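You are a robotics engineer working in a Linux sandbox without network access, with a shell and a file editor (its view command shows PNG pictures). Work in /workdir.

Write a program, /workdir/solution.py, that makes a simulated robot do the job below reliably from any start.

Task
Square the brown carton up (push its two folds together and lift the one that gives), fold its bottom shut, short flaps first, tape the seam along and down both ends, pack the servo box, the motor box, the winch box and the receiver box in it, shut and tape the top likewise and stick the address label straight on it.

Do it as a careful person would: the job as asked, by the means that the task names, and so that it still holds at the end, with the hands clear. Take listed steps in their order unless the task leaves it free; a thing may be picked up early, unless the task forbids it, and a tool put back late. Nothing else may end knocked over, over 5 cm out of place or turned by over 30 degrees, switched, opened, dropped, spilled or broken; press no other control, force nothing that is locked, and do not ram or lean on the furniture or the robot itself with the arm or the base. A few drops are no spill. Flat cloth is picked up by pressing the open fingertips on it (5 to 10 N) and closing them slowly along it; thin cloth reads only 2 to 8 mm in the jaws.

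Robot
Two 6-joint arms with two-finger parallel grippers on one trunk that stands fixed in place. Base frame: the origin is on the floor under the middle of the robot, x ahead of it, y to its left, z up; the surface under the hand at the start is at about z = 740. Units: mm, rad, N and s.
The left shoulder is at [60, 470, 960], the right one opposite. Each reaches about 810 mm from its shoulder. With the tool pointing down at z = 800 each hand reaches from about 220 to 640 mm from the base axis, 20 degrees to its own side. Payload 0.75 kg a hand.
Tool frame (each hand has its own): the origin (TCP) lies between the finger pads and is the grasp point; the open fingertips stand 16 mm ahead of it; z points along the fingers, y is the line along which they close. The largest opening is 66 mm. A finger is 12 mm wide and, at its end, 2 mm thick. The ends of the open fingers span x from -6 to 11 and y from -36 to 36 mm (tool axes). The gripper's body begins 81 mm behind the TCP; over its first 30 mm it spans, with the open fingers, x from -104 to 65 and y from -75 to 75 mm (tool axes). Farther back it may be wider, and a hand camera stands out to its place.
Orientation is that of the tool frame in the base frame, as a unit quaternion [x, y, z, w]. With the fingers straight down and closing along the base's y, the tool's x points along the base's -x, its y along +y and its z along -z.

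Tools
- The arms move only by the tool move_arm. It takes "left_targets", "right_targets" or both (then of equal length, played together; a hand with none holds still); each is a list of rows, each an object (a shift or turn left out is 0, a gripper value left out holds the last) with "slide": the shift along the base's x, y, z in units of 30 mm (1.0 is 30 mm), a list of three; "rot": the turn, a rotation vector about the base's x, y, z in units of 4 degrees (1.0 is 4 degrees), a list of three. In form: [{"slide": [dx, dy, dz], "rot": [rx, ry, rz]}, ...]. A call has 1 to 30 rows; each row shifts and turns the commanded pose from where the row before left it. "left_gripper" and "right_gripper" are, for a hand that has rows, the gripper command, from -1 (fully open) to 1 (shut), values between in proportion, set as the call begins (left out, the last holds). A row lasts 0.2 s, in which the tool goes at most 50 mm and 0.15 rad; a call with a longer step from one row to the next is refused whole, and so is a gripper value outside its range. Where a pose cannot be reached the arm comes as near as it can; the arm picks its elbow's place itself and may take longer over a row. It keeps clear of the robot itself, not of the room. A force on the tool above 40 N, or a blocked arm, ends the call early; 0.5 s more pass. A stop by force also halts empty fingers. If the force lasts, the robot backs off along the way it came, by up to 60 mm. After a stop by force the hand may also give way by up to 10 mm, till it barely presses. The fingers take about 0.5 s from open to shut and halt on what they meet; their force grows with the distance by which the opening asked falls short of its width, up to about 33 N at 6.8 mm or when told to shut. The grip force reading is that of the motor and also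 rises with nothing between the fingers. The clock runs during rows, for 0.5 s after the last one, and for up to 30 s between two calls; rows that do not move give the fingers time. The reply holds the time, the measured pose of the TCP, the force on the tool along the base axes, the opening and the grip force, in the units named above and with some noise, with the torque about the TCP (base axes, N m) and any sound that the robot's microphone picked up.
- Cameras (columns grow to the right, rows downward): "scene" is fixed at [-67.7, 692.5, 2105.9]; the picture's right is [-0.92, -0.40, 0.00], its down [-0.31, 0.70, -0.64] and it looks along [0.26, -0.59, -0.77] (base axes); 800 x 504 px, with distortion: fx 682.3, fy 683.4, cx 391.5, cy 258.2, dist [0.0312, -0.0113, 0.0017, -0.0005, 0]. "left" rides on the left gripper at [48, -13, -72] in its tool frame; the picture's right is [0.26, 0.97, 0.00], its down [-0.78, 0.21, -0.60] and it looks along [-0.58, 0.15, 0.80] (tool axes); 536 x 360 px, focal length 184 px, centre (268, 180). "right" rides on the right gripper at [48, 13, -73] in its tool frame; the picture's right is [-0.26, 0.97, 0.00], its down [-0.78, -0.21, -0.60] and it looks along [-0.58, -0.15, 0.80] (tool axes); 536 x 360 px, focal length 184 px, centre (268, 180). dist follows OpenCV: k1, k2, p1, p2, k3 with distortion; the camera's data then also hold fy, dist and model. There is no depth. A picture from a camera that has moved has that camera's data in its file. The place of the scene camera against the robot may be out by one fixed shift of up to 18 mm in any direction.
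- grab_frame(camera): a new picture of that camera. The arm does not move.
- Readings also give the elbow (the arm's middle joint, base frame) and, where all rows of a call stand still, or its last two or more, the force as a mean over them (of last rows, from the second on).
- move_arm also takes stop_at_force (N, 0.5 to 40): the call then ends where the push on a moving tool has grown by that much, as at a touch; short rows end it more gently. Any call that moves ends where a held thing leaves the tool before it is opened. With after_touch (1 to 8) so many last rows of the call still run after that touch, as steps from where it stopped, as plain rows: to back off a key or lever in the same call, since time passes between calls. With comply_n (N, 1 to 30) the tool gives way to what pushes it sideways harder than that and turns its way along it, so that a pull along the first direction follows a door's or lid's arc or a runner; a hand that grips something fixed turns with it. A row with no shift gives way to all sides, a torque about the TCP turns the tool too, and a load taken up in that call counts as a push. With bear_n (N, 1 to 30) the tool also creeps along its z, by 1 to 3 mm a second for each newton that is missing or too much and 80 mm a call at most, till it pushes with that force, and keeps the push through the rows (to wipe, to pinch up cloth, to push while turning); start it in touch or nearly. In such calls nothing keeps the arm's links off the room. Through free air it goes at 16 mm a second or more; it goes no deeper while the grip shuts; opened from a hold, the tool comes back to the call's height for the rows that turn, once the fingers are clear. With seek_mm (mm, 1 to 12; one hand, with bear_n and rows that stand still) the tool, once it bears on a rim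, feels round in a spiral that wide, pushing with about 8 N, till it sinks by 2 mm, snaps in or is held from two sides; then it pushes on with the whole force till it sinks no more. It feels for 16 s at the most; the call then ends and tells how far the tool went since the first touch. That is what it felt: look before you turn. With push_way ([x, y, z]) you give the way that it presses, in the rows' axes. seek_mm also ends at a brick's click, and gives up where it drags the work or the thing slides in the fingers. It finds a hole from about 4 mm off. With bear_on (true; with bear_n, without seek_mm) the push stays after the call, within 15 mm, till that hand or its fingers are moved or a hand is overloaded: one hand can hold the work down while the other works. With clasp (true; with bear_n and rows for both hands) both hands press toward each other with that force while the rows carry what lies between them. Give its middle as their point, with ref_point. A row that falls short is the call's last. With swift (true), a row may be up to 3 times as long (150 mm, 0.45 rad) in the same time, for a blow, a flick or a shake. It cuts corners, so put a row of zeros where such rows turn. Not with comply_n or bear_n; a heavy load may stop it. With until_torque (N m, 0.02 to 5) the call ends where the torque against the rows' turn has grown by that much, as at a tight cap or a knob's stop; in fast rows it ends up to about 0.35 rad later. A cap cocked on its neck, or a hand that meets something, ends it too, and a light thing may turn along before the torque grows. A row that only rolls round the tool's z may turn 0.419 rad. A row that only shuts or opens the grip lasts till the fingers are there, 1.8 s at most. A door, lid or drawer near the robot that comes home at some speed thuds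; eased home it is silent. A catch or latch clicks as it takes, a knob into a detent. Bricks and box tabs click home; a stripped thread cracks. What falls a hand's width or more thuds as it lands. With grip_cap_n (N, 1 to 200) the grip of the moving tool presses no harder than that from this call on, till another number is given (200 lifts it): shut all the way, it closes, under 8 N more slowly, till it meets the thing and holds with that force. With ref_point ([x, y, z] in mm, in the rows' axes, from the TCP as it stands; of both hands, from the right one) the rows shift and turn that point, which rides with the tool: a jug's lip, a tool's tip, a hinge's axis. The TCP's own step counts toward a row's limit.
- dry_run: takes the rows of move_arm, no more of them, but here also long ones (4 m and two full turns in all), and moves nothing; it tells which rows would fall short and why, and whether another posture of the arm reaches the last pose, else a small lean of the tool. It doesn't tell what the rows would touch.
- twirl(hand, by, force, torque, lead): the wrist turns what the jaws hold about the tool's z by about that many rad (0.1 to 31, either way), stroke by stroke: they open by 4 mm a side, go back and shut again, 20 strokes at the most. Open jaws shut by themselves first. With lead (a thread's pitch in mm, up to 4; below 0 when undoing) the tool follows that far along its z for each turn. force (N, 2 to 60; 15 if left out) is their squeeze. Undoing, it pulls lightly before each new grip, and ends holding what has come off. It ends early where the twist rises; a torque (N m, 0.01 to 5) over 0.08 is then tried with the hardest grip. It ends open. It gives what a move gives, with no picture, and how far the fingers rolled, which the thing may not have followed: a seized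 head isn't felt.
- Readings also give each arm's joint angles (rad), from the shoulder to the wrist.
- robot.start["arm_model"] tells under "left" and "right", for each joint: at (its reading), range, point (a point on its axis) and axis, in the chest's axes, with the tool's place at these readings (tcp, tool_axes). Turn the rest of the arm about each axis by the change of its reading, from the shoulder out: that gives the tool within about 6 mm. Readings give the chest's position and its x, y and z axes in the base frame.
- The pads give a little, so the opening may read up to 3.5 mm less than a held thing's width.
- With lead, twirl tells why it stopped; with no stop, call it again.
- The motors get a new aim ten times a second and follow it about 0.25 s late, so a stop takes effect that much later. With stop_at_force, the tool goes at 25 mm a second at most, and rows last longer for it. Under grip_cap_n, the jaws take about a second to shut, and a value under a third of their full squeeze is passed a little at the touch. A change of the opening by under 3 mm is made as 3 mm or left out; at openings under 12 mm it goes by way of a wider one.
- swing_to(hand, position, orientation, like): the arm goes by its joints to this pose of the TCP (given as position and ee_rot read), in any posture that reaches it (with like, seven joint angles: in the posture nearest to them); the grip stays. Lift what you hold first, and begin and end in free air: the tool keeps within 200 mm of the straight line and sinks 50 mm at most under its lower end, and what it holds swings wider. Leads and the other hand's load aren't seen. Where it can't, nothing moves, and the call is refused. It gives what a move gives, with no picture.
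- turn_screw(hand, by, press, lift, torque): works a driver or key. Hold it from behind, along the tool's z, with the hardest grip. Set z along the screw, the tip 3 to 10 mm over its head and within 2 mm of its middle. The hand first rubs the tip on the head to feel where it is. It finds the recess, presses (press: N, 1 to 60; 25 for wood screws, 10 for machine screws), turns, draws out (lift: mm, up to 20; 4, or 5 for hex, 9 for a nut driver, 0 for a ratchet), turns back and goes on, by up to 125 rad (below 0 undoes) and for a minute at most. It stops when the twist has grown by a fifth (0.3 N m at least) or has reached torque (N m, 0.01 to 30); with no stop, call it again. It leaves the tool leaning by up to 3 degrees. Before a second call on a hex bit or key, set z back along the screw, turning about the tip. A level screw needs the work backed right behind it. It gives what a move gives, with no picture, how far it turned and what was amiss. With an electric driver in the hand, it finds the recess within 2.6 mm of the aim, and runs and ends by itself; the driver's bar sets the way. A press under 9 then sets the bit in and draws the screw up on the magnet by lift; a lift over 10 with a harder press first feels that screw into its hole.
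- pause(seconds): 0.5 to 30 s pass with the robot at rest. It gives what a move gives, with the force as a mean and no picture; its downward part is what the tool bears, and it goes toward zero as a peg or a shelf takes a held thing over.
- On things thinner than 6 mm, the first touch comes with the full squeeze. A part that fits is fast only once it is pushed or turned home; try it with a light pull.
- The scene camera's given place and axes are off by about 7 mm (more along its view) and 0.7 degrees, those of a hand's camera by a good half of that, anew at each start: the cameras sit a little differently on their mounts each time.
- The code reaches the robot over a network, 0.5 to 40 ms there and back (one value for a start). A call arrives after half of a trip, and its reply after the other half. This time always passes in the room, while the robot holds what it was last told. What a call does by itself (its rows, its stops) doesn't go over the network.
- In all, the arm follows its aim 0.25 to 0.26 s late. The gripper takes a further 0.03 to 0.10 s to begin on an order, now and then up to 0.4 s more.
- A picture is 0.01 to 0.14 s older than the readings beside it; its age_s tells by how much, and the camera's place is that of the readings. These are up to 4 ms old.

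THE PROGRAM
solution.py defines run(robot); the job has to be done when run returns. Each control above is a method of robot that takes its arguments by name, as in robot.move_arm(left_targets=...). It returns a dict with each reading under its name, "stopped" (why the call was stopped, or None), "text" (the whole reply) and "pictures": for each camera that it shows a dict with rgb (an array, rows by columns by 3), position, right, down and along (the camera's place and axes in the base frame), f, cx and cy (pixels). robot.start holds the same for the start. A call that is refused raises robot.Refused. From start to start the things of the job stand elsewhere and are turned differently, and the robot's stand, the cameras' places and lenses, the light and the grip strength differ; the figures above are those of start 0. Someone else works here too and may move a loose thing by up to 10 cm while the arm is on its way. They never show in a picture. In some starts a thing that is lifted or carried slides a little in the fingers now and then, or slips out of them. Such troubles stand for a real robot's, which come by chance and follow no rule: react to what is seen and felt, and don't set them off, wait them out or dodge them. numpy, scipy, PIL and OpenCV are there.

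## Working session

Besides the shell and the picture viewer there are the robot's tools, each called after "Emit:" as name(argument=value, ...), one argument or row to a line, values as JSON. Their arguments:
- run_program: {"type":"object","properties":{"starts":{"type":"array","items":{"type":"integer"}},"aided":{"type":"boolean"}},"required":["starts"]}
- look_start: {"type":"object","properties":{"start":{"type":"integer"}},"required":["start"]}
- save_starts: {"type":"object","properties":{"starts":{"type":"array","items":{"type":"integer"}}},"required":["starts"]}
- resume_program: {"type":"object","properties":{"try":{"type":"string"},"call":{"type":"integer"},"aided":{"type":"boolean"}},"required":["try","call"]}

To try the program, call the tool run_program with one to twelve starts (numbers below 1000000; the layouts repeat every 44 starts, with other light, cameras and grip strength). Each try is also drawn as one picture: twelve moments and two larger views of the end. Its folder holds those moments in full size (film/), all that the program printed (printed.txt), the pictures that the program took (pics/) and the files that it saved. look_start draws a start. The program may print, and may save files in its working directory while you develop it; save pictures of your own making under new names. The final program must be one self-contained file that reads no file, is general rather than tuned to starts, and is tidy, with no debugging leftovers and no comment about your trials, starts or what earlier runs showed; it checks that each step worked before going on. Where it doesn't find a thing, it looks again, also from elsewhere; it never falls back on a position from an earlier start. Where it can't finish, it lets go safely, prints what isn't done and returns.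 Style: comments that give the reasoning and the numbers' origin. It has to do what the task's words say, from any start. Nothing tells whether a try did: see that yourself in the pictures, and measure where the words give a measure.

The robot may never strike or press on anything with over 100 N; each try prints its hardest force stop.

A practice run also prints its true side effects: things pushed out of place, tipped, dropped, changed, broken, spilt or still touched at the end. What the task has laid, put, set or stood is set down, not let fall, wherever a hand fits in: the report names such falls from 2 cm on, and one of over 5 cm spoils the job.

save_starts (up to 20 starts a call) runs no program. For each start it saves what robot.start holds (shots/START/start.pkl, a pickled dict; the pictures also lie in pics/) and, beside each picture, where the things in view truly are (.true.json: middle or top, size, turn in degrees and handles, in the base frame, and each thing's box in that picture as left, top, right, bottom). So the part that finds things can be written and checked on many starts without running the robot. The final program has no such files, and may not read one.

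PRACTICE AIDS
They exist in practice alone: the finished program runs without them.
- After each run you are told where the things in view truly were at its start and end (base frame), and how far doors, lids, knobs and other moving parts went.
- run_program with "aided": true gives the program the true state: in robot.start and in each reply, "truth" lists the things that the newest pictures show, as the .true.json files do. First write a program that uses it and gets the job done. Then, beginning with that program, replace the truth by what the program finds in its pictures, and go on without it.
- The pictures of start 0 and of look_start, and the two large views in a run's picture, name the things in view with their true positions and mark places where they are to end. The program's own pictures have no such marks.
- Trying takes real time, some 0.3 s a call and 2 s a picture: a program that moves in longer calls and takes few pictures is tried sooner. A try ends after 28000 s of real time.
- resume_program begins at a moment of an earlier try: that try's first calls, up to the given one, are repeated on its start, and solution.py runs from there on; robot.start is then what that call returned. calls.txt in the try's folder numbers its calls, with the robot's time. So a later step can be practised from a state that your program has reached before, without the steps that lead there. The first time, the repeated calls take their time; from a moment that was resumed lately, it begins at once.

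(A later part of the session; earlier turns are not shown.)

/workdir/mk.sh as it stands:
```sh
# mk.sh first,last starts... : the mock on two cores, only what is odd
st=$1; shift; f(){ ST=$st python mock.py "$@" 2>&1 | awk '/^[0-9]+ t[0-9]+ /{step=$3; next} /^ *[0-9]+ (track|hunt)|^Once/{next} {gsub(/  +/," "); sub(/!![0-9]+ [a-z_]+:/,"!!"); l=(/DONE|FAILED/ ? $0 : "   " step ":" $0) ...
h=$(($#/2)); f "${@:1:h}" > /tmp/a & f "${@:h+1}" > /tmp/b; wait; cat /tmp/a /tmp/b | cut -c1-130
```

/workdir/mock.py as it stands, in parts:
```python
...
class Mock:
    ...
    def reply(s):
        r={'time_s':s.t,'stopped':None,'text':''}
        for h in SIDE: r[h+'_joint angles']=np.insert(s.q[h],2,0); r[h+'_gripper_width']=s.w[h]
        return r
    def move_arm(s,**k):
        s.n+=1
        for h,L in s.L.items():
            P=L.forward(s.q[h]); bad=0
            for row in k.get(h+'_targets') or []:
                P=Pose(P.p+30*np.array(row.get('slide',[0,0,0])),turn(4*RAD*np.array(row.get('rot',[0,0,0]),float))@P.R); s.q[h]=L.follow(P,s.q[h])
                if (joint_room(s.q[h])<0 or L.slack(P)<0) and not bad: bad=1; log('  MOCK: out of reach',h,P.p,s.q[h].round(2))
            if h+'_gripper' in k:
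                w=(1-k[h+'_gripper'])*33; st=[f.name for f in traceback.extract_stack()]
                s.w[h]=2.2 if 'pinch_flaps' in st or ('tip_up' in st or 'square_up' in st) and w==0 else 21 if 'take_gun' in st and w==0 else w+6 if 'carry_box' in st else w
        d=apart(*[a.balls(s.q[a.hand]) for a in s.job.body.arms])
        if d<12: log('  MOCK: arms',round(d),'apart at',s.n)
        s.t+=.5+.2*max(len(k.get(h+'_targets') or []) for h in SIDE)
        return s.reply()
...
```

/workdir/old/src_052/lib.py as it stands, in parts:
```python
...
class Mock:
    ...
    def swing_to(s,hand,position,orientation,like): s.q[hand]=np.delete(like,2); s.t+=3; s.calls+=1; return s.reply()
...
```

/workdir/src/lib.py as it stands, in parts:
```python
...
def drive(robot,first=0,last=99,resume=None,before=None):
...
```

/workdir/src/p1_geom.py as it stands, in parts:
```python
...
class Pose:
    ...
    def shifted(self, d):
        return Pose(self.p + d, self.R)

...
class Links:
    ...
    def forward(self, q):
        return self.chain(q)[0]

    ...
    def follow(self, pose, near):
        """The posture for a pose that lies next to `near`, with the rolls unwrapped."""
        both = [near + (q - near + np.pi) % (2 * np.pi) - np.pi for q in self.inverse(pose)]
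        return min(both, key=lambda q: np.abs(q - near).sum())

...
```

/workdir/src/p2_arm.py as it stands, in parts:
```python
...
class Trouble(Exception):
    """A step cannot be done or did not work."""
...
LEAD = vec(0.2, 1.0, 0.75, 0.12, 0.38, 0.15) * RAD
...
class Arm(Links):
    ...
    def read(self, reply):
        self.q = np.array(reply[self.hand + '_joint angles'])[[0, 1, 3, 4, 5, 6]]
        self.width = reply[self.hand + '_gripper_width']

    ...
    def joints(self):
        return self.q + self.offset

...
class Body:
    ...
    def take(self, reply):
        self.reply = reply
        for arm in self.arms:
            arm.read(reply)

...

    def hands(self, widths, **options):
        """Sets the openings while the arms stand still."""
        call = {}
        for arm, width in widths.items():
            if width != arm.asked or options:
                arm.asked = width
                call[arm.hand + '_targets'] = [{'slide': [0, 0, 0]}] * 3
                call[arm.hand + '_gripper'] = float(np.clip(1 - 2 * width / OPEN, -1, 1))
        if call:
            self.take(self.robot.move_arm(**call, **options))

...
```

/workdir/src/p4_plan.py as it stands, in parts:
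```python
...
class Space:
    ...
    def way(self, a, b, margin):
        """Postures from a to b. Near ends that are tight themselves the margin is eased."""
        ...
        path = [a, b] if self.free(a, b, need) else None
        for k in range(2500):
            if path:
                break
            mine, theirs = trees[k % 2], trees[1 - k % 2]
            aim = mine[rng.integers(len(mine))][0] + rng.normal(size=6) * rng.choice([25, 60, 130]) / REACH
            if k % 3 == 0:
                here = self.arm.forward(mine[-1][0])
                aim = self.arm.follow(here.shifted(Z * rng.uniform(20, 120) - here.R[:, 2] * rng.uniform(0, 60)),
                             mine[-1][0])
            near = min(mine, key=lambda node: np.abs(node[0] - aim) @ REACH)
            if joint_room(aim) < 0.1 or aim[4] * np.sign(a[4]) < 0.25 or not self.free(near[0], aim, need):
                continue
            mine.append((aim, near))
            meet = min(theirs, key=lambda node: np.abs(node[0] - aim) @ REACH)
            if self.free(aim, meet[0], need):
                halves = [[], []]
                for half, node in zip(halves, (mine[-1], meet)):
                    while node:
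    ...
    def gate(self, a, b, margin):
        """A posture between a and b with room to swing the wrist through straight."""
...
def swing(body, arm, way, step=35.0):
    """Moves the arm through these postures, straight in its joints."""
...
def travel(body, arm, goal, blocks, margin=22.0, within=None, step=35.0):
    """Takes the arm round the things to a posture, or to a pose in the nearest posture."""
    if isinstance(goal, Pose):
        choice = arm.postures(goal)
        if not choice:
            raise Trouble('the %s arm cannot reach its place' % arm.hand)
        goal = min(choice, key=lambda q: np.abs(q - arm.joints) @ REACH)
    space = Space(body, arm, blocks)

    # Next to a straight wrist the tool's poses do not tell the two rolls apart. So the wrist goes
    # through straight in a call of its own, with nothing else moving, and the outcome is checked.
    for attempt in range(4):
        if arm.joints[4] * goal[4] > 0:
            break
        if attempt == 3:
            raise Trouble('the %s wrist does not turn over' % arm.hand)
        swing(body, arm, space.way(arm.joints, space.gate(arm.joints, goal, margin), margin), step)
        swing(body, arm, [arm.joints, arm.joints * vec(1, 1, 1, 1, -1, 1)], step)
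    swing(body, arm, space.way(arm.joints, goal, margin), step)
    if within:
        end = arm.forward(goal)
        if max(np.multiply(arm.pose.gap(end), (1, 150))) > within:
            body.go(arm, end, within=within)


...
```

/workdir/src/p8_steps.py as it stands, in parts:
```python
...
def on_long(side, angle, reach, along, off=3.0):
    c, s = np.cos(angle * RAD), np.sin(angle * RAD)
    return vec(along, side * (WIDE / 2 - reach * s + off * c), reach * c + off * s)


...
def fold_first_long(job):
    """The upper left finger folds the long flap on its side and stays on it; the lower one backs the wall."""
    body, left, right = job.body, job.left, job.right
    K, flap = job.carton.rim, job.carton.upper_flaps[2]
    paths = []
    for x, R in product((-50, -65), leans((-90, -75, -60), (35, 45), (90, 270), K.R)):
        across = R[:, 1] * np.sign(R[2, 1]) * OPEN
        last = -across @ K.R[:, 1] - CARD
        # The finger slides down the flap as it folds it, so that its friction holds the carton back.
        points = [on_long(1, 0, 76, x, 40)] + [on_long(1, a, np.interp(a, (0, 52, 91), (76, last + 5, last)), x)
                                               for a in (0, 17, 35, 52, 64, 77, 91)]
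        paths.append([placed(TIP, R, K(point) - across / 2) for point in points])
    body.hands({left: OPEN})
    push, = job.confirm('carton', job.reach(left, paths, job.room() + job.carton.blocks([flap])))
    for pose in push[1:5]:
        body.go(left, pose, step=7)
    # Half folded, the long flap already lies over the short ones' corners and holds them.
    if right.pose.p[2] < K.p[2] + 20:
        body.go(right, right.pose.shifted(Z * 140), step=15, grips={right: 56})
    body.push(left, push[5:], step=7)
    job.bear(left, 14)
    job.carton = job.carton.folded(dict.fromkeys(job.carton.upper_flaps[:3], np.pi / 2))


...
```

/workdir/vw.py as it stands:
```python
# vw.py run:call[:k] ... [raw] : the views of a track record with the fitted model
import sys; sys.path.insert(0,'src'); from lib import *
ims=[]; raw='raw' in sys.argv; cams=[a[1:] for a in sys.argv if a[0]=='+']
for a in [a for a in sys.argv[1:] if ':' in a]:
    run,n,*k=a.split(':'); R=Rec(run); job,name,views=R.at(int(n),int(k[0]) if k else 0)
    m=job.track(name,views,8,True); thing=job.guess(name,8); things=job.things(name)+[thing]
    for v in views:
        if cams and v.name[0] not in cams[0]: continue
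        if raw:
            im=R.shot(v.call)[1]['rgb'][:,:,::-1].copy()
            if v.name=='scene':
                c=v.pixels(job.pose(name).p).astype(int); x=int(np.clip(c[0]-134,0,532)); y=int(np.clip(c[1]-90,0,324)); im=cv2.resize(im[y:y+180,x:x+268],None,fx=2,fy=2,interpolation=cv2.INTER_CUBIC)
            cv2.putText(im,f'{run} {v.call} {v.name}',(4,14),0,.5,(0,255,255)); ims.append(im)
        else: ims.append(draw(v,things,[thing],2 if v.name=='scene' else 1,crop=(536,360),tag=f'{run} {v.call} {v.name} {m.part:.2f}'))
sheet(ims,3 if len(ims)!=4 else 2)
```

```bash
cd /workdir && python - <<'E'
p='src/p4_plan.py'; s=open(p).read()
a=s.index("\n    # Next to a straight wrist the tool's"); b=s.index("    swing(body, arm, space.way(arm.joints, goal, margin), step)")
s=s[:a]+'''    if arm.joints[4] * goal[4] < 0:
        swing(body, arm, space.way(arm.joints, space.gate(arm.joints, goal, margin), margin), step)
        body.turn_wrist_over(arm)
'''+s[b:]
s=s.replace('''                aim = self.arm.follow(here.shifted(Z * rng.uniform(20, 120) - here.R[:, 2] * rng.uniform(0, 60)),
                             mine[-1][0])
''','''                aim = self.arm.follow(here.shifted(Z * rng.uniform(20, 120) - here.R[:, 2] * rng.uniform(0, 60)), mine[-1][0])
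''')
open(p,'w').write(s)
p='src/p2_arm.py'; s=open(p).read()
s=s.replace('''    def hands(self, widths, **options):''','''    def turn_wrist_over(self, arm):
        """Next to a straight wrist the tool's poses do not tell its two rolls apart, so this goes by the joints."""
        q = arm.q * vec(1, 1, 1, 1, -1, 1)
        to = arm.told.forward(q)
        self.take(self.robot.swing_to(hand=arm.hand, position=to.p.tolist(), like=np.insert(q, 2, 0).tolist(),
                                      orientation=Rot.from_matrix(to.R).as_quat().tolist()))
        arm.lag, arm.goal = np.clip(q - arm.q, -LEAD, LEAD), arm.pose
        if np.abs(q - arm.q).max() > 0.2:
            raise Trouble('the %s wrist does not turn over' % arm.hand)

    def hands(self, widths, **options):''')
open(p,'w').write(s)
p='mock.py'; s=open(p).read()
s=s.replace("    def move_arm(s,**k):","    def swing_to(s,hand,like,**k):\n        s.n+=1; s.t+=1.5; s.q[hand]=np.delete(like,2); return s.reply()\n    def move_arm(s,**k):")
open(p,'w').write(s)
p='src/p8_steps.py'; s=open(p).read()
s=s.replace("points = [on_long(1, 0, 76, x, 40)] + [on_long(1, a, np.interp(a, (0, 52, 91), (76, last + 5, last)), x)","points = [on_long(1, 0, 66, x, 40)] + [on_long(1, a, np.interp(a, (0, 52, 91), (70, last + 5, last)), x)")
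open(p,'w').write(s)
E
bash mk.sh 0,2 1 3 9 17
cat > solution.py <<'E'
import sys; sys.path.insert(0,'/workdir/src')
from lib import *
def run(robot):
    PEEK.update(['tip_up','square_up','fold_first_long'])
    drive(robot,0,2)
E
```

```text
   put_back: MOCK: out of reach right [ 230.6 -371.6 1392.3] [-1.3 -0.9 1.6 1.7 -4.4 -0.4]
1 DONE 127 calls 311 s; cpu 3
3 DONE 128 calls 316 s; cpu 3
9 DONE 125 calls 295 s; cpu 2
   open_carton: right room 3 (63, 25, 55) slack 206 q5 0.8
17 DONE 127 calls 311 s; cpu 2
```

Emit:
run_program(
  starts=[0,5,9,17],
  aided=true,
)

```text
start 0: the program ran to its end; ended at 415 s after 401 calls; force stops 2, the hardest at 40 N; side effects: none; picture: runs/093_start0/film.png
truly, at the start (base frame, mm): brown carton middle [350.0, -270.0, 742.0], turned -95.0 degrees; servo box middle [294.0, 46.0, 765.0], turned -92.0 degrees; brown carton inside top [306.0, -266.0, 828.0], turned -95.0 degrees; motor box middle [291.0, -54.0, 769.0], turned -92.0 degrees; winch box middle [388.0, 42.0, 767.0], turned -92.0 degrees; receiver box middle [385.0, -58.0, 761.0], turned -92.0 degrees; address label middle [529.0, -4.0, 815.0], turned -90.0 degrees; brown carton back top flap middle [429.0, -447.0, 752.0], turned to 0.0 degrees (shut 90.0, open 0.0); brown carton back wall middle [335.0, -439.0, 752.0], turned to 178.0 degrees (shut 90.0, open 0.0); brown carton front top flap middle [444.0, -278.0, 742.0], turned to 0.0 degrees (shut 90.0, open 0.0); brown carton left top flap middle [443.0, -243.0, 749.0], turned to 0.0 degrees (shut 90.0, open 0.0); brown carton left wall middle [353.0, -235.0, 749.0], turned to 2.0 degrees (shut 90.0, open 0.0); goods board middle [339.0, -6.0, 744.0], turned -92.0 degrees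; brown carton back bottom flap middle [242.0, -431.0, 752.0], turned to 0.0 degrees (shut 90.0, open 0.0); brown carton front bottom flap middle [257.0, -262.0, 742.0], turned to 0.0 degrees (shut 90.0, open 0.0); leaflet middle [723.0, -315.0, 873.0], turned -91.0 degrees
truly, at the end (base frame, mm): brown carton middle [281.0, -324.0, 876.0], turned -30.0 degrees; servo box middle [297.0, 56.0, 765.0], turned -93.0 degrees; brown carton inside top [325.0, -249.0, 921.0], turned -30.0 degrees; motor box middle [291.0, -36.0, 769.0], turned -90.0 degrees; winch box middle [391.0, 51.0, 767.0], turned -93.0 degrees; receiver box middle [386.0, -49.0, 761.0], turned -93.0 degrees; address label middle [529.0, -4.0, 815.0], turned -90.0 degrees; brown carton left bottom flap middle [234.0, -195.0, 963.0], turned to -23.2 degrees (shut 90.0, open 0.0); brown carton front bottom flap middle [281.0, -324.0, 970.0], turned to -0.3 degrees (shut 90.0, open 0.0); brown carton right bottom flap middle [454.0, -333.0, 966.0], turned to -0.9 degrees (shut 90.0, open 0.0); brown carton left wall middle [244.0, -208.0, 876.0], turned to 68.0 degrees (shut 90.0, open 0.0); brown carton back bottom flap middle [418.0, -216.0, 970.0], turned to -1.3 degrees (shut 90.0, open 0.0); brown carton right wall middle [454.0, -332.0, 876.0], turned to 68.0 degrees (shut 90.0, open 0.0); brown carton left top flap middle [244.0, -208.0, 787.0], turned to -1.1 degrees (shut 90.0, open 0.0); brown carton back wall middle [417.0, -217.0, 876.0], turned to 112.0 degrees (shut 90.0, open 0.0); brown carton front top flap middle [281.0, -324.0, 783.0], turned to 0.9 degrees (shut 90.0, open 0.0)
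truly, parts that move: brown carton back top flap turns from 90 (shut) to 0 (open) degrees: 0 at the start, -0.3 to 0.4 on the way, 0.3 at the end; brown carton back wall turns from 90 (shut) to 0 (open) degrees: 178 at the start, 72.9 to 178 on the way, 112 at the end; brown carton front top flap turns from 90 (shut) to 0 (open) degrees: 0 at the start, -0.2 to 4.8 on the way, 0.9 at the end; brown carton left top flap turns from 90 (shut) to 0 (open) degrees: 0 at the start, -1.5 to 0 on the way, -1.1 at the end; brown carton left wall turns from 90 (shut) to 0 (open) degrees: 2 at the start, 2 to 107.1 on the way, 68 at the end; brown carton back bottom flap turns from 90 (shut) to 0 (open) degrees: 0 at the start, -14 to 0.1 on the way, -1.3 at the end; brown carton front bottom flap turns from 90 (shut) to 0 (open) degrees: 0 at the start, -0.9 to 0.9 on the way, -0.3 at the end; brown carton left bottom flap turns from 90 (shut) to 0 (open) degrees: 0 at the start, -45 to 5.1 on the way, -23.2 at the end
FAILED Trouble('one of its steps fails again and again')

start 5: the program ran to its end; ended at 1008 s after 881 calls; force stops 1, the hardest at 40 N; side effects: none; picture: runs/093_start5/film.png
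truly, at the start (base frame, mm): brown carton middle [395.0, -198.0, 742.0], turned -90.0 degrees; servo box middle [293.0, 107.0, 765.0], turned -90.0 degrees; brown carton inside top [350.0, -198.0, 828.0], turned -90.0 degrees; motor box middle [293.0, 7.0, 769.0], turned -90.0 degrees; winch box middle [387.0, 107.0, 767.0], turned -90.0 degrees; receiver box middle [387.0, 7.0, 761.0], turned -90.0 degrees; address label middle [519.0, 32.0, 815.0], turned -90.0 degrees; goods board middle [340.0, 57.0, 744.0], turned -90.0 degrees; label feeder middle [545.0, 32.0, 777.0], turned -90.0 degrees; brown carton left bottom flap middle [305.0, -163.0, 749.0], turned to 0.0 degrees (shut 90.0, open 0.0); brown carton left wall middle [395.0, -163.0, 749.0], turned to 2.0 degrees (shut 90.0, open 0.0); brown carton front bottom flap middle [301.0, -198.0, 742.0], turned to 0.0 degrees (shut 90.0, open 0.0); brown carton left top flap middle [485.0, -163.0, 749.0], turned to 0.0 degrees (shut 90.0, open 0.0); brown carton back bottom flap middle [301.0, -368.0, 752.0], turned to 0.0 degrees (shut 90.0, open 0.0); brown carton front top flap middle [489.0, -198.0, 742.0], turned to 0.0 degrees (shut 90.0, open 0.0); brown carton back wall middle [395.0, -368.0, 752.0], turned to 178.0 degrees (shut 90.0, open 0.0)
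truly, at the end (base frame, mm): brown carton middle [289.0, -347.0, 876.0], turned -26.0 degrees; servo box middle [290.0, 113.0, 765.0], turned -91.0 degrees; brown carton inside top [327.0, -269.0, 921.0], turned -26.0 degrees; motor box middle [289.0, 13.0, 769.0], turned -91.0 degrees; winch box middle [384.0, 112.0, 767.0], turned -91.0 degrees; receiver box middle [383.0, 14.0, 761.0], turned -92.0 degrees; address label middle [519.0, 32.0, 815.0], turned -90.0 degrees; brown carton front bottom flap middle [308.0, -308.0, 927.0], turned to 90.2 degrees (shut 90.0, open 0.0); brown carton right bottom flap middle [401.0, -303.0, 923.0], turned to 90.0 degrees (shut 90.0, open 0.0); brown carton right wall middle [440.0, -323.0, 876.0], turned to 87.7 degrees (shut 90.0, open 0.0); brown carton back bottom flap middle [352.0, -233.0, 927.0], turned to 90.3 degrees (shut 90.0, open 0.0); brown carton left bottom flap middle [258.0, -238.0, 923.0], turned to 90.0 degrees (shut 90.0, open 0.0); brown carton front top flap middle [289.0, -348.0, 783.0], turned to -1.0 degrees (shut 90.0, open 0.0); red tape gun middle [375.0, -714.0, 769.0], turned 23.0 degrees; brown carton right top flap middle [439.0, -323.0, 787.0], turned to 0.5 degrees (shut 90.0, open 0.0); brown carton left wall middle [220.0, -217.0, 876.0], turned to 87.7 degrees (shut 90.0, open 0.0)
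truly, parts that move: brown carton left bottom flap turns from 90 (shut) to 0 (open) degrees: 0 at the start, -44.9 to 113.3 on the way, 90 at the end; brown carton left wall turns from 90 (shut) to 0 (open) degrees: 2 at the start, 2 to 108.7 on the way, 87.7 at the end; brown carton front bottom flap turns from 90 (shut) to 0 (open) degrees: 0 at the start, -1.5 to 90.3 on the way, 90.2 at the end; brown carton left top flap turns from 90 (shut) to 0 (open) degrees: 0 at the start, -0.5 to 0 on the way, -0.3 at the end; brown carton back bottom flap turns from 90 (shut) to 0 (open) degrees: 0 at the start, -16.1 to 90.3 on the way, 90.3 at the end; brown carton front top flap turns from 90 (shut) to 0 (open) degrees: 0 at the start, -1.2 to 3.7 on the way, -1 at the end; brown carton back wall turns from 90 (shut) to 0 (open) degrees: 178 at the start, 45 to 178 on the way, 92.3 at the end; brown carton back top flap turns from 90 (shut) to 0 (open) degrees: 0 at the start, -5.5 to 3.8 on the way, -1.3 at the end
DONE

start 9: the program ran to its end; ended at 619 s after 471 calls; force stops 1, the hardest at 40 N; side effects: none; picture: runs/093_start9/film.png
truly, at the start (base frame, mm): servo box middle [343.0, 157.0, 765.0], turned -90.0 degrees; brown carton inside top [400.0, -148.0, 828.0], turned -90.0 degrees; motor box middle [343.0, 57.0, 769.0], turned -90.0 degrees; winch box middle [437.0, 157.0, 767.0], turned -90.0 degrees; receiver box middle [437.0, 57.0, 761.0], turned -90.0 degrees; address label middle [569.0, 82.0, 815.0], turned -90.0 degrees; goods board middle [390.0, 107.0, 744.0], turned -90.0 degrees; brown carton left bottom flap middle [355.0, -113.0, 749.0], turned to 0.0 degrees (shut 90.0, open 0.0); brown carton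 left wall middle [445.0, -113.0, 749.0], turned to 2.0 degrees (shut 90.0, open 0.0); label feeder middle [595.0, 82.0, 777.0], turned -90.0 degrees; brown carton front bottom flap middle [351.0, -148.0, 742.0], turned to 0.0 degrees (shut 90.0, open 0.0); brown carton left top flap middle [535.0, -113.0, 749.0], turned to 0.0 degrees (shut 90.0, open 0.0); brown carton front top flap middle [539.0, -148.0, 742.0], turned to 0.0 degrees (shut 90.0, open 0.0); brown carton back bottom flap middle [351.0, -318.0, 752.0], turned to 0.0 degrees (shut 90.0, open 0.0); brown carton right bottom flap middle [355.0, -353.0, 745.0], turned to -0.0 degrees (shut 90.0, open 0.0); brown carton back wall middle [445.0, -318.0, 752.0], turned to 178.0 degrees (shut 90.0, open 0.0)
truly, at the end (base frame, mm): brown carton middle [337.0, -216.0, 876.0], turned -34.0 degrees; brown carton left bottom flap middle [274.0, -67.0, 963.0], turned to -22.3 degrees (shut 90.0, open 0.0); brown carton front bottom flap middle [337.0, -216.0, 970.0], turned to 0.4 degrees (shut 90.0, open 0.0); brown carton right bottom flap middle [489.0, -215.0, 966.0], turned to -1.4 degrees (shut 90.0, open 0.0); brown carton left wall middle [287.0, -77.0, 876.0], turned to 88.5 degrees (shut 90.0, open 0.0); brown carton back bottom flap middle [437.0, -78.0, 970.0], turned to 4.0 degrees (shut 90.0, open 0.0); brown carton right wall middle [488.0, -214.0, 876.0], turned to 88.5 degrees (shut 90.0, open 0.0); brown carton back wall middle [439.0, -75.0, 876.0], turned to 91.5 degrees (shut 90.0, open 0.0); brown carton left top flap middle [287.0, -76.0, 787.0], turned to -0.7 degrees (shut 90.0, open 0.0); brown carton right top flap middle [489.0, -215.0, 787.0], turned to -1.2 degrees (shut 90.0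, open 0.0); brown carton front top flap middle [338.0, -216.0, 783.0], turned to 1.0 degrees (shut 90.0, open 0.0); brown carton back top flap middle [438.0, -76.0, 783.0], turned to 1.3 degrees (shut 90.0, open 0.0); goods board middle [390.0, 111.0, 744.0], turned -90.0 degrees; red tape gun middle [465.0, -553.0, 769.0], turned 10.0 degrees; leaflet middle [780.0, -218.0, 873.0], turned -90.0 degrees
truly, parts that move: brown carton left bottom flap turns from 90 (shut) to 0 (open) degrees: 0 at the start, -41.9 to 4.9 on the way, -22.3 at the end; brown carton left wall turns from 90 (shut) to 0 (open) degrees: 2 at the start, 2 to 135 on the way, 88.5 at the end; brown carton front bottom flap turns from 90 (shut) to 0 (open) degrees: 0 at the start, -2.5 to 0.7 on the way, 0.4 at the end; brown carton left top flap turns from 90 (shut) to 0 (open) degrees: 0 at the start, -0.9 to 0 on the way, -0.7 at the end; brown carton front top flap turns from 90 (shut) to 0 (open) degrees: 0 at the start, -3.8 to 1.4 on the way, 1 at the end; brown carton back bottom flap turns from 90 (shut) to 0 (open) degrees: 0 at the start, -15.2 to 14.2 on the way, 4 at the end; brown carton right bottom flap turns from 90 (shut) to 0 (open) degrees: -0 at the start, -1.5 to 1.2 on the way, -1.4 at the end; brown carton back wall turns from 90 (shut) to 0 (open) degrees: 178 at the start, 45 to 178 on the way, 91.5 at the end
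FAILED Trouble('one of its steps fails again and again')

start 17: the program ran to its end; ended at 162 s after 74 calls; force stops 0; side effects: post carton left is still touched; picture: runs/093_start17/film.png
truly, at the start (base frame, mm): brown carton middle [465.0, -215.0, 742.0], turned -79.0 degrees; servo box middle [389.0, 111.0, 765.0], turned -93.0 degrees; brown carton inside top [421.0, -224.0, 828.0], turned -79.0 degrees; motor box middle [384.0, 11.0, 769.0], turned -93.0 degrees; winch box middle [483.0, 106.0, 767.0], turned -93.0 degrees; receiver box middle [478.0, 7.0, 761.0], turned -93.0 degrees; address label middle [619.0, 32.0, 815.0], turned -90.0 degrees; brown carton back bottom flap middle [406.0, -400.0, 752.0], turned to 0.0 degrees (shut 90.0, open 0.0); brown carton front bottom flap middle [373.0, -233.0, 742.0], turned to 0.0 degrees (shut 90.0, open 0.0); brown carton left bottom flap middle [370.0, -198.0, 749.0], turned to 0.0 degrees (shut 90.0, open 0.0); goods board middle [434.0, 59.0, 744.0], turned -93.0 degrees; brown carton back wall middle [498.0, -382.0, 752.0], turned to 178.0 degrees (shut 90.0, open 0.0); brown carton left wall middle [458.0, -181.0, 749.0], turned to 2.0 degrees (shut 90.0, open 0.0); brown carton back top flap middle [590.0, -364.0, 752.0], turned to 0.0 degrees (shut 90.0, open 0.0); brown carton front top flap middle [557.0, -197.0, 742.0], turned to 0.0 degrees (shut 90.0, open 0.0); brown carton left top flap middle [546.0, -163.0, 749.0], turned to 0.0 degrees (shut 90.0, open 0.0)
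truly, at the end (base frame, mm): brown carton middle [445.0, -168.0, 783.0], turned -80.0 degrees; servo box middle [389.0, 111.0, 765.0], turned -93.0 degrees; brown carton inside top [405.0, -198.0, 866.0], turned -80.0 degrees; motor box middle [384.0, 11.0, 769.0], turned -93.0 degrees; winch box middle [483.0, 106.0, 767.0], turned -93.0 degrees; receiver box middle [478.0, 7.0, 761.0], turned -93.0 degrees; address label middle [619.0, 32.0, 815.0], turned -90.0 degrees; brown carton left wall middle [439.0, -138.0, 814.0], turned to 12.3 degrees (shut 90.0, open 0.0); brown carton left bottom flap middle [351.0, -154.0, 814.0], turned to 0.0 degrees (shut 90.0, open 0.0); brown carton front bottom flap middle [352.0, -185.0, 783.0], turned to 0.0 degrees (shut 90.0, open 0.0); goods board middle [434.0, 59.0, 744.0], turned -93.0 degrees; brown carton left top flap middle [528.0, -122.0, 814.0], turned to 0.0 degrees (shut 90.0, open 0.0); brown carton front top flap middle [537.0, -151.0, 783.0], turned to 0.3 degrees (shut 90.0, open 0.0); brown carton back wall middle [475.0, -336.0, 777.0], turned to 167.7 degrees (shut 90.0, open 0.0); brown carton back top flap middle [568.0, -319.0, 777.0], turned to 0.0 degrees (shut 90.0, open 0.0); brown carton back bottom flap middle [383.0, -352.0, 777.0], turned to 0.0 degrees (shut 90.0, open 0.0)
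truly, parts that move: brown carton back bottom flap turns from 90 (shut) to 0 (open) degrees: 0 at the start, 0 to 0 on the way, 0 at the end; brown carton front bottom flap turns from 90 (shut) to 0 (open) degrees: 0 at the start, 0 to 0 on the way, 0 at the end; brown carton left bottom flap turns from 90 (shut) to 0 (open) degrees: 0 at the start, 0 to 0 on the way, 0 at the end; brown carton back wall turns from 90 (shut) to 0 (open) degrees: 178 at the start, 141.7 to 178 on the way, 167.7 at the end; brown carton left wall turns from 90 (shut) to 0 (open) degrees: 2 at the start, 2 to 38.3 on the way, 12.3 at the end; brown carton back top flap turns from 90 (shut) to 0 (open) degrees: 0 at the start, 0 to 0 on the way, 0 at the end; brown carton front top flap turns from 90 (shut) to 0 (open) degrees: 0 at the start, 0 to 0.4 on the way, 0.3 at the end; brown carton left top flap turns from 90 (shut) to 0 (open) degrees: 0 at the start, 0 to 0 on the way, 0 at the end
FAILED Trouble('the carton is not to be seen')
```

```bash
cd /workdir; python lg.py 093/17; python lg.py 093/9 0 260; python lg.py 093/0 0 200
```

```text
##### 093_start17
gauge [1,1,0] bo maxerr 4
== 39 stage 0
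41 crack_carton 21 0
 67 slr 351/13%/3.2! l[481,-295,754] y11 W8 | err[19,-42,-31] y0 W-4 T[0.1 0.2 1. ]
 67 hunt slr 268/14%/1.9! l[481,-295,754] y11 W8 | err[19,-42,-31] y0 W-4 T[0.1 0.2 1. ] 5s
 67 slr 350/13%/3.1! l[481,-295,754] y11 W8 | err[19,-42,-31] y0 W-4 T[0.1 0.2 1. ]
 70 slrr 519/13%/3.0! l[481,-295,754] y11 W8 | err[21,-44,-23] y1 W-4 T[-0. 0.2 1. ]
 70 hunt slrr 518/44%/0.8! l[481,-295,754] y11 W8 | err[21,-44,-23] y1 W-4 T[-0. 0.2 1. ] 6s
 70 slrr 519/13%/3.1! l[481,-295,754] y11 W8 | err[21,-44,-23] y1 W-4 T[-0. 0.2 1. ]
 70 hunt slrr 519/44%/0.8! l[481,-295,754] y11 W8 | err[21,-44,-23] y1 W-4 T[-0. 0.2 1. ] 6s
 70 slrr 519/13%/3.1! l[481,-295,754] y11 W8 | err[21,-44,-23] y1 W-4 T[-0. 0.2 1. ]
 72 slrrr 636/12%/3.0! l[481,-295,754] y11 W8 | err[21,-44,-25] y1 W-4 T[0. 0.3 1. ]
 72 hunt slrrr 613/43%/0.8! l[481,-295,754] y11 W8 | err[21,-44,-25] y1 W-4 T[0. 0.3 1. ] 7s
 72 slrrr 636/11%/3.0! l[481,-295,754] y11 W8 | err[21,-44,-25] y1 W-4 T[0. 0.3 1. ]
 72 hunt slrrr 614/43%/0.8! l[481,-295,754] y11 W8 | err[21,-44,-25] y1 W-4 T[0. 0.3 1. ] 8s
 72 slrrr 635/11%/3.0! l[481,-295,754] y11 W8 | err[21,-44,-25] y1 W-4 T[0. 0.3 1. ]
 74 slrrrr 791/14%/2.6! l[481,-295,754] y11 W8 | err[20,-44,-27] y1 W-4 T[-0. 0.3 1. ]
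 74 hunt slrrrr 690/39%/1.1! l[481,-295,754] y11 W8 | err[20,-44,-27] y1 W-4 T[-0. 0.3 1. ] 9s
 74 slrrrr 791/14%/2.6! l[481,-295,754] y11 W8 | err[20,-44,-27] y1 W-4 T[-0. 0.3 1. ]
 74 hunt slrrrr 690/39%/1.1! l[481,-295,754] y11 W8 | err[20,-44,-27] y1 W-4 T[-0. 0.3 1. ] 9s
 74 slrrrr 791/14%/2.6! l[481,-295,754] y11 W8 | err[20,-44,-27] y1 W-4 T[-0. 0.3 1. ]
FAILED Trouble('the carton is not to be seen') 4 min cpu 68
##### 093_start9
 41 gun sr 146/98%/1.8 [465,-545,769] y11 | err[0,8,0] y1
gauge [4,4,0] bo maxerr 4
== 41 stage 0
43 crack_carton 21 0; 67 open_carton; 89 tip_up bottom [397,-179]
     peek 90 l[444,-219,827] y-0 W77
     peek 92 l[444,-219,827] y-0 W77
     peek 94 l[444,-219,827] y-0 W77
     peek 96 l[444,-219,827] y-0 W77
     peek 100 l[444,-219,827] y-0 W77
     peek 102 l[444,-219,827] y-0 W77
     peek 104 l[444,-215,831] y-1 W75 bb-15 TILT[-0.1 -0.   1. ]
     peek 106 b[423,-190,892] y7 W79  TILT[-0.9 -0.   0.3]
     peek 108 b[441,-187,886] y7 W79 bb14 TILT[-1.   0.   0.2]
>>110 stopped in row 1 (right hand): the force on the tool passed its limit at 40 N (the readings are L[1,-1,1] R[-4,-4,-4]
     peek 110 b[403,-190,893] y8 W77 bb4
!!111 tip_up: Trouble('the right hand was stopped or lost its hold') line [181]
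Once more, as the right hand was stopped or lost its hold.
== 115 stage 1
117 shift_carton [397,-160]; 134 square_up [397,-160]
     peek 135 b[404,-174,877] y50 W69 bb4
     peek 137 b[404,-174,877] y50 W69 bb4
     peek 139 b[404,-174,876] y50 W69 bb4
     peek 141 b[404,-174,876] y50 W69 bb4
     peek 143 b[404,-174,876] y50 W69 bb4
     peek 148 b[404,-174,876] y51 W69 bb4
     peek 150 b[404,-174,876] y50 W69 bb4
     peek 152 b[404,-174,876] y50 W69 bb4
     peek 154 b[404,-174,879] y50 W69 lb-30 bb4
     peek 156 b[397,-157,878] y52 W90 lb-30 bb4
     peek 158 b[393,-159,877] y51 W92 lb-31 bb4
     peek 160 b[390,-153,876] y52 W91 lb-14 bb4
     peek 162 b[390,-153,876] y52 W91 lb-14 bb4
     peek 164 b[390,-153,876] y52 W91 lb-14 bb4
168 fold_shorts
>>182 stopped in row 18 (right hand): the arm was blocked (hand on something outside) L[2,-10,-1] R[5,3,1]
 187 slr 191/6%/6.2! b[392,-152,876] y53 W91 lb90 rb90 | err[37,-5,-1] y-51 W60 lb=-4 rb=-0
 187 hunt slr 250/25%/2.7! b[392,-152,876] y53 W91 lb90 rb90 | err[37,-5,-1] y-51 W60 lb=-4 rb=0 3s
 187 slr 186/5%/5.2! b[392,-152,876] y53 W91 lb90 rb90 | err[37,-5,-1] y-51 W60 lb=-4 rb=-0
 190 slrl 274/6%/4.5! b[392,-152,876] y53 W91 lb90 rb90 | err[38,-5,-1] y-51 W59 lb=-4 rb=-0
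 190 hunt slrl 348/25%/1.8! b[392,-152,876] y53 W91 lb90 rb90 | err[38,-5,-1] y-51 W59 lb=-4 rb=0 4s
 190 slrl 283/6%/4.5! b[392,-152,876] y53 W91 lb90 rb90 | err[38,-5,-1] y-51 W59 lb=-4 rb=-0
 192 hunt slrll 458/25%/2.1! b[392,-152,876] y53 W91 lb90 rb90 | err[38,-5,-1] y-51 W59 lb=-4 rb=0 5s
 192 slrll 322/16%/3.4! b[392,-152,876] y53 W91 lb90 rb90 | err[38,-5,-1] y-51 W59 lb=-4 rb=-0
 194 hunt slrlll 579/20%/4.2! b[392,-152,876] y53 W91 lb90 rb90 | err[38,-5,-1] y-51 W59 lb=-4 rb=0 5s
Once more, as the carton is not to be seen.
 198 slr 401/9%/3.5! b[392,-152,876] y53 W91 lb90 rb90 | err[65,-28,-1] y-55 W37 lb=-4 rb=-1
 198 hunt slr 414/91%/0.7 b[326,-126,876] y108 W55 lb-9 | err[-1,-2,-1] y0 W0 2s
198 shift_carton [397,-160]; 219 square_up [397,-160]
     peek 220 b[366,-211,876] y72 W56
     peek 222 b[366,-211,876] y72 W56
     peek 224 b[366,-211,876] y72 W56
     peek 226 b[366,-211,876] y72 W56
     peek 228 b[366,-211,876] y72 W56
     peek 233 b[366,-211,876] y72 W56
     peek 235 b[366,-211,876] y72 W56
     peek 237 b[366,-211,876] y72 W56
     peek 239 b[367,-209,877] y72 W54 lb-30
     peek 241 b[389,-165,877] y54 W87 lb-31 bt8
     peek 243 b[390,-164,876] y54 W88 lb-31 bt9
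     peek 245 b[389,-159,876] y54 W88 lb-14
     peek 247 b[389,-159,876] y54 W88 lb-15
     peek 249 b[389,-159,876] y54 W88 lb-15
253 fold_shorts
##### 093_start0
gauge [1,1,0] bo maxerr 3
== 39 stage 0
41 crack_carton 21 0
     left room 5 (-80, 24, 180) slack 29 q5 0.9
67 open_carton
>>87 stopped in row 4 (right hand): the force on the tool passed its limit at 40 N (the readings are L[-6,13,2] R[1,-4,5]
>>90 stopped in row 5 (right hand): the force on the tool passed its limit at 40 N (the readings are L[3,-2,1] R[1,2,0]
!!90 open_carton: Trouble('the right hand was stopped') line [125]
Once more, as the right hand was stopped.
 93 slr 354/18%/2.2! l[343,-350,756] y-6 W10 | err[-26,-142,-69] y0 W-97
 93 hunt slr 237/55%/5.2! l[343,-350,756] y-6 W10 | err[-26,-142,-69] y0 W-97 3s
 93 slr 355/17%/2.2! l[343,-350,756] y-6 W10 | err[-26,-142,-69] y0 W-97
 95 slrr 460/24%/2.1! l[343,-350,756] y-6 W10 | err[-23,-62,-49] y-2 W-37
 95 hunt slrr 313/43%/5.4! l[343,-350,756] y-6 W10 | err[-23,-62,-49] y-2 W-37 3s
 95 slrr 470/24%/2.1! l[343,-350,756] y-6 W10 | err[-23,-62,-49] y-2 W-37
 98 slrrl 614/19%/2.2! l[343,-350,756] y-6 W10 | err[-23,-60,-48] y-2 W-36
 98 hunt slrrl 502/55%/0.8! l[343,-350,756] y-6 W10 | err[-23,-60,-48] y-2 W-36 4s
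 98 slrrl 610/19%/2.1! l[343,-350,756] y-6 W10 | err[-23,-60,-48] y-2 W-36
 100 hunt slrrlr 578/60%/0.7! l[364,-289,803] y-4 W46 | err[-3,1,-2] y0 W0 4s
 100 slrrlr 581/62%/1.0! l[363,-290,803] y-4 W46 | err[-3,0,-2] y0 W0
 104 slrrlrl 686/66%/0.9! l[363,-289,803] y-4 W46 | err[-3,1,-2] y0 W0
 104 hunt slrrlrl 690/67%/0.6! l[363,-289,803] y-4 W46 | err[-3,1,-2] y0 W0 5s
 104 slrrlrl 692/67%/0.9! l[363,-289,803] y-4 W45 | err[-3,1,-2] y0 W-0
 106 slrrlrlr 779/67%/0.9! l[364,-289,803] y-4 W46 | err[-3,0,-2] y0 W0
 106 hunt slrrlrlr 780/69%/0.6! l[364,-289,803] y-4 W46 | err[-3,1,-2] y0 W0 6s
 106 slrrlrlr 779/67%/0.9! l[364,-289,803] y-4 W46 | err[-3,1,-2] y0 W0
 108 slrrlrlrl 913/71%/0.8! l[364,-289,803] y-4 W45 | err[-3,1,-2] y0 W-0
 108 hunt slrrlrlrl 916/72%/0.5! l[364,-289,803] y-4 W45 | err[-3,1,-2] y0 W0 7s
 108 slrrlrlrl 911/71%/0.8! l[364,-289,803] y-4 W45 | err[-3,1,-2] y0 W-0
108 tip_up bottom [352,-295]
     peek 109 l[365,-290,805] y-4 W46
     peek 111 l[365,-290,805] y-4 W46
     peek 113 l[365,-290,805] y-4 W46
     peek 115 l[365,-290,805] y-4 W46
     peek 120 l[365,-291,805] y-4 W46
     peek 122 l[365,-291,805] y-4 W46
     peek 124 l[359,-283,811] y-5 W37 bb-14 TILT[-0.1  0.   1. ]
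     peek 126 b[352,-293,876] y11 W44
     peek 128 b[346,-302,876] y11 W51
     peek 130 b[347,-305,876] y10 W51
     peek 132 b[347,-305,876] y10 W51
     peek 134 b[347,-305,876] y10 W51
== 138 stage 1
141 shift_carton [352,-275]; 161 square_up [352,-275]
     peek 162 b[353,-278,876] y51 W52
     peek 164 b[353,-278,876] y51 W52
     peek 166 b[353,-278,876] y51 W52
     peek 168 b[353,-279,876] y51 W52
     peek 170 b[353,-279,876] y51 W52
     peek 172 b[353,-279,876] y51 W52
     peek 177 b[353,-279,876] y51 W52
     peek 179 b[353,-279,876] y51 W52
     peek 181 b[353,-279,876] y51 W52
     peek 183 b[353,-279,876] y51 W52
     peek 185 b[362,-284,877] y52 W50 lb-44
     peek 187 b[360,-279,877] y52 W92 lb-44
     peek 189 b[360,-280,876] y52 W92 lb-45
     peek 191 b[363,-267,877] y60 W82 lb-27
     peek 193 b[336,-259,876] y63 W78 lb-25
     peek 195 b[345,-241,878] y73 W67 lb-24
 199 slr 408/64%/1.8! b[345,-245,876] y72 W71 lb-27 bb25 | err[-1,-5,-3] y-1 W4 bb=-1
 199 hunt slr 391/74%/1.4! b[345,-242,876] y73 W68 lb-27 bb26 | err[-1,-3,-3] y0 W1 bb=-1 2s
199 square_up [352,-275]
     peek 200 b[347,-241,876] y73 W66 lb-23
     peek 202 b[347,-241,876] y73 W66 lb-23
     peek 204 b[347,-241,876] y73 W66 lb-23
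     peek 206 b[347,-241,876] y73 W66 lb-23
     peek 208 b[347,-241,876] y73 W66 lb-23
     peek 210 b[347,-241,876] y73 W66 lb-23
     peek 212 b[347,-241,876] y73 W66 lb-23
```

```bash
cd /workdir && cat > cl.py <<'E'
# cl.py run from to [hand]: the recorded moves
import sys; sys.path.insert(0,'src'); from lib import *
R=Rec(sys.argv[1]); lo,hi=map(int,sys.argv[2:4])
for r in R.all:
    if r[0]=='call' and lo<=r[1]<=hi:
        _,n,a,rep,H,st=r; s=f"{n} {st[-1][0][:8]}:{st[-1][1]}" if st else f'{n}'
        s+=' '+' '.join(f'{k}={v}' for k,v in a.items() if k in('bear_n','bear_on','clasp'))
        for h in SIDE:
            if (h+'_targets' in a or a.get('hand')==h) and h[0] in (sys.argv[4:]+['lr'])[0]:
                q0,lag,q1,goal,pose,qd=H[h]
                s+=f" | {h[0].upper()}{len(a.get(h+'_targets',[]))} at{I(pose.p)} e{I(pose.p-goal.p)} dq{I((q1-qd)/RAD*10)} F{I(rep[h+'_wrist_force'])} w{rep[h+'_gripper_width']:.0f}"
        print(s+(' STOP' if rep['stopped'] else ''))
E
python cl.py 093/17 42 64; python vw.py 093/17:67 raw
```

```text
42 crack_ca:70  | L3 at[317,598,1055] e[0,0,1] dq[0,-1,0,0,-1,2] F[2,0,2] w0 | R3 at[336,-524,1058] e[1,-1,2] dq[0,2,-5,-2,2,3] F[0,1,1] w0
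43 stand_at:54  | L30 at[464,-16,817] e[3,5,-15] dq[-7,18,-8,8,6,-12] F[-13,15,1] w0
44 stand_at:54  | L3 at[400,-82,772] e[-1,1,-17] dq[0,22,-15,2,6,-5] F[-11,16,3] w0
45 stand_at:54  | L1 at[398,-82,769] e[-2,1,-20] dq[1,24,-10,3,-2,-5] F[12,-17,-4] w0
46 stand_at:54  | L1 at[399,-83,784] e[-2,1,-5] dq[1,7,-8,1,11,-1] F[7,-11,-6] w0
47 stand_at:54  | L1 at[401,-83,789] e[1,1,0] dq[0,1,-4,-3,5,5] F[8,-12,-5] w0
48 stand_at:54  | R10 at[488,-514,787] e[2,4,1] dq[6,-1,-1,-2,0,7] F[-7,0,3] w0
49 stand_at:54  | R1 at[485,-515,782] e[-1,3,-3] dq[2,4,1,6,-3,-6] F[2,1,3] w0
50 stand_at:54  | R1 at[485,-517,783] e[-1,1,-3] dq[1,4,0,-3,1,3] F[-2,2,-7] w0
51 stand_at:54  | R1 at[488,-519,785] e[1,-2,-1] dq[-2,3,-3,0,-1,-2] F[1,0,-6] w0
52 stand_at:54  | R1 at[483,-518,786] e[-4,0,0] dq[-2,-3,5,2,1,-2] F[10,-1,-7] w0
53 stand_at:54  | R1 at[488,-518,789] e[2,0,3] dq[0,-3,-1,2,0,-3] F[-9,1,4] w0
57 stand_at:55  | L4 at[401,-89,770] e[1,-4,11] dq[2,-15,12,0,-16,2] F[-1,3,3] w0 | R4 at[491,-518,762] e[3,-2,1] dq[-1,0,-1,-4,-5,5] F[-6,0,6] w0
58 stand_at:56  | L1 at[400,-84,758] e[0,1,-1] dq[0,-1,5,0,-4,1] F[-12,17,3] w0 | R1 at[487,-515,760] e[-2,1,-1] dq[0,0,3,4,1,-6] F[2,-1,3] w0
59 stand_at:57 bear_n=4 | L8 at[401,-86,754] e[1,0,-5] dq[0,7,-3,0,-5,1] F[-13,20,7] w0
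60 crack_ca:85 bear_n=4 | R8 at[492,-518,756] e[4,-2,-5] dq[-3,10,-3,11,-15,-12] F[-16,4,14] w0
61 crack_ca:87  | L30 at[400,-86,754] e[5,4,0] dq[-5,-3,7,-1,-7,6] F[7,-4,9] w0 | R30 at[485,-497,810] e[6,-18,-7] dq[-21,13,-3,1,-22,-15] F[0,-13,-4] w0
62 crack_ca:87  | L13 at[401,-85,754] e[2,1,0] dq[-1,-3,6,-3,-5,6] F[-11,19,6] w0 | R13 at[482,-471,854] e[5,-13,-6] dq[-15,10,1,-3,-22,-11] F[-1,-9,-3] w0
63 crack_ca:90  | L17 at[402,-87,754] e[1,-1,0] dq[0,1,-1,-1,-5,2] F[-9,16,8] w0 | R17 at[492,-519,814] e[3,-2,-12] dq[-2,19,-2,2,-19,-2] F[-1,1,-7] w0
64 crack_ca:91  | L5 at[380,-51,818] e[-5,3,-18] dq[3,14,6,-2,-2,3] F[8,-16,-5] w0
```

View /workdir/v/a.png

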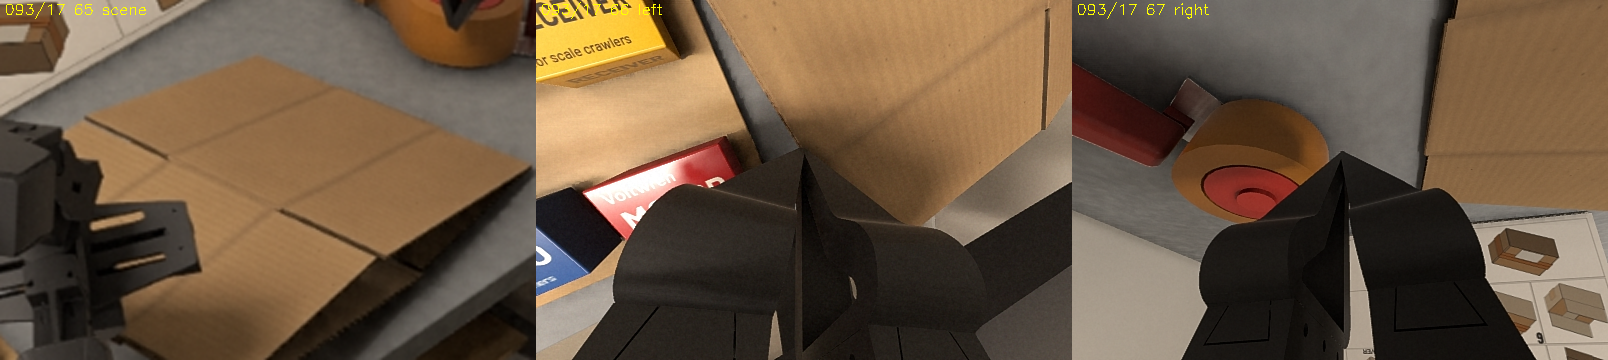

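```bash
cd /workdir && python cl.py 093/9 100 113 r; python cl.py 093/9 169 184;  python cl.py 093/0 83 90
```

```text
100 tip_up:177  | R5 at[345,-213,921] e[0,2,-2] dq[0,4,-6,9,-2,-8] F[-5,-8,2] w60
102 tip_up:177  | R1 at[345,-215,922] e[1,0,0] dq[-2,0,2,-8,-2,7] F[4,9,-5] w60
104 tip_up:178  | R6 at[347,-213,939] e[2,2,2] dq[-1,3,-5,-6,4,7] F[1,-2,-8] w4
106 tip_up:181  | R30 at[473,-179,1027] e[13,-6,32] dq[-7,-24,-17,-17,-9,11] F[-4,-11,16] w4
108 tip_up:181  | R2 at[491,-176,1006] e[12,-6,21] dq[-11,-9,-24,-7,1,3] F[-5,-14,21] w15
110 tip_up:181  | R1 at[490,-175,999] e[12,-5,14] dq[-11,-1,-25,-2,3,-1] F[-4,-4,-4] w3 STOP
112  | R3 at[490,-175,998] e[0,0,-1] dq[0,0,2,0,-1,1] F[9,6,5] w23
113  | R9 at[487,-175,1126] e[2,3,3] dq[2,24,-49,-3,25,0] F[-1,0,-7] w23
169 fold_sho:266  | L3 at[287,3,1021] e[-1,1,0] dq[1,-1,0,-1,6,-1] F[5,-8,0] w0 | R3 at[399,-266,1048] e[5,1,4] dq[-3,5,-13,-2,2,-2] F[2,0,0] w66
170 fold_sho:278  | R18 at[475,-233,1046] e[1,1,-1] dq[11,12,-21,-31,21,28] F[2,1,5] w66
171 fold_sho:278  | R1 at[476,-233,1037] e[2,0,-10] dq[-1,12,1,1,-1,5] F[13,6,5] w66
172 fold_sho:278  | R1 at[473,-234,1046] e[-1,0,-2] dq[-1,0,3,3,-1,-1] F[2,1,-5] w66
173 fold_sho:278  | L26 at[244,-56,1000] e[1,-2,3] dq[-1,19,-50,44,55,-45] F[-1,11,-1] w0
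174 fold_sho:278  | L1 at[244,-58,985] e[1,-4,-12] dq[0,19,-11,2,6,-5] F[3,-13,0] w0
175 fold_sho:278  | L1 at[242,-55,995] e[-1,-1,-2] dq[1,2,1,-1,-4,-1] F[2,-14,0] w0
176 fold_sho:278  | L1 at[244,-54,999] e[1,1,1] dq[-1,-2,1,-2,-1,3] F[-1,-1,-6] w0
180 fold_sho:279  | R4 at[475,-235,1002] e[-1,-2,-3] dq[-2,0,6,2,-1,-2] F[2,1,5] w66
181 fold_sho:279  | R1 at[476,-234,1005] e[0,-1,-1] dq[-2,0,2,2,-1,-1] F[-11,-5,-4] w66
182 fold_sho:280  | L25 at[280,-117,981] e[-41,-5,45] dq[38,-48,-4,33,40,-28] F[2,-10,-1] w0 | R25 at[464,-239,999] e[67,-74,60] dq[-114,-50,-36,-22,12,-48] F[5,3,1] w66 STOP
183 fold_sho:281  | R30 at[393,-160,938] e[6,-3,19] dq[-8,-24,1,0,-4,-1] F[15,5,32] w66
184 fold_sho:282  | L12 at[196,-53,1050] e[3,1,8] dq[-2,-3,-9,2,8,-6] F[2,-14,1] w0
83 stand_at:56  | L1 at[332,-125,760] e[-1,0,0] dq[-1,1,-1,3,-4,-2] F[-11,17,5] w0 | R1 at[292,-539,783] e[-2,1,-1] dq[1,1,3,-2,-1,2] F[-7,5,3] w66
84 stand_at:57 bear_n=4 | L8 at[332,-126,753] e[-1,-1,-8] dq[1,6,6,7,17,-7] F[-6,13,12] w0
85 open_car:120  | R30 at[305,-437,898] e[-1,-4,2] dq[-3,-4,-2,-8,6,2] F[-1,-4,-7] w66
86 open_car:120  | R12 at[316,-374,923] e[3,-4,3] dq[-2,-5,-5,-11,2,6] F[-2,-8,-3] w66
87 open_car:122 bear_n=14 bear_on=True | R12 at[315,-373,918] e[2,-3,-2] dq[-5,-1,4,-2,-10,-9] F[1,-4,5] w66 STOP
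88 open_car:123  | L12 at[353,13,922] e[3,-6,-5] dq[0,12,-7,10,10,-2] F[8,-11,-1] w0
89 open_car:124 bear_n=10 | R10 at[324,-306,917] e[4,5,5] dq[3,-3,-8,5,-2,5] F[-6,-4,14] w66
90 open_car:125  | R7 at[326,-287,910] e[5,10,42] dq[2,-58,-17,18,34,15] F[1,2,0] w66 STOP
```

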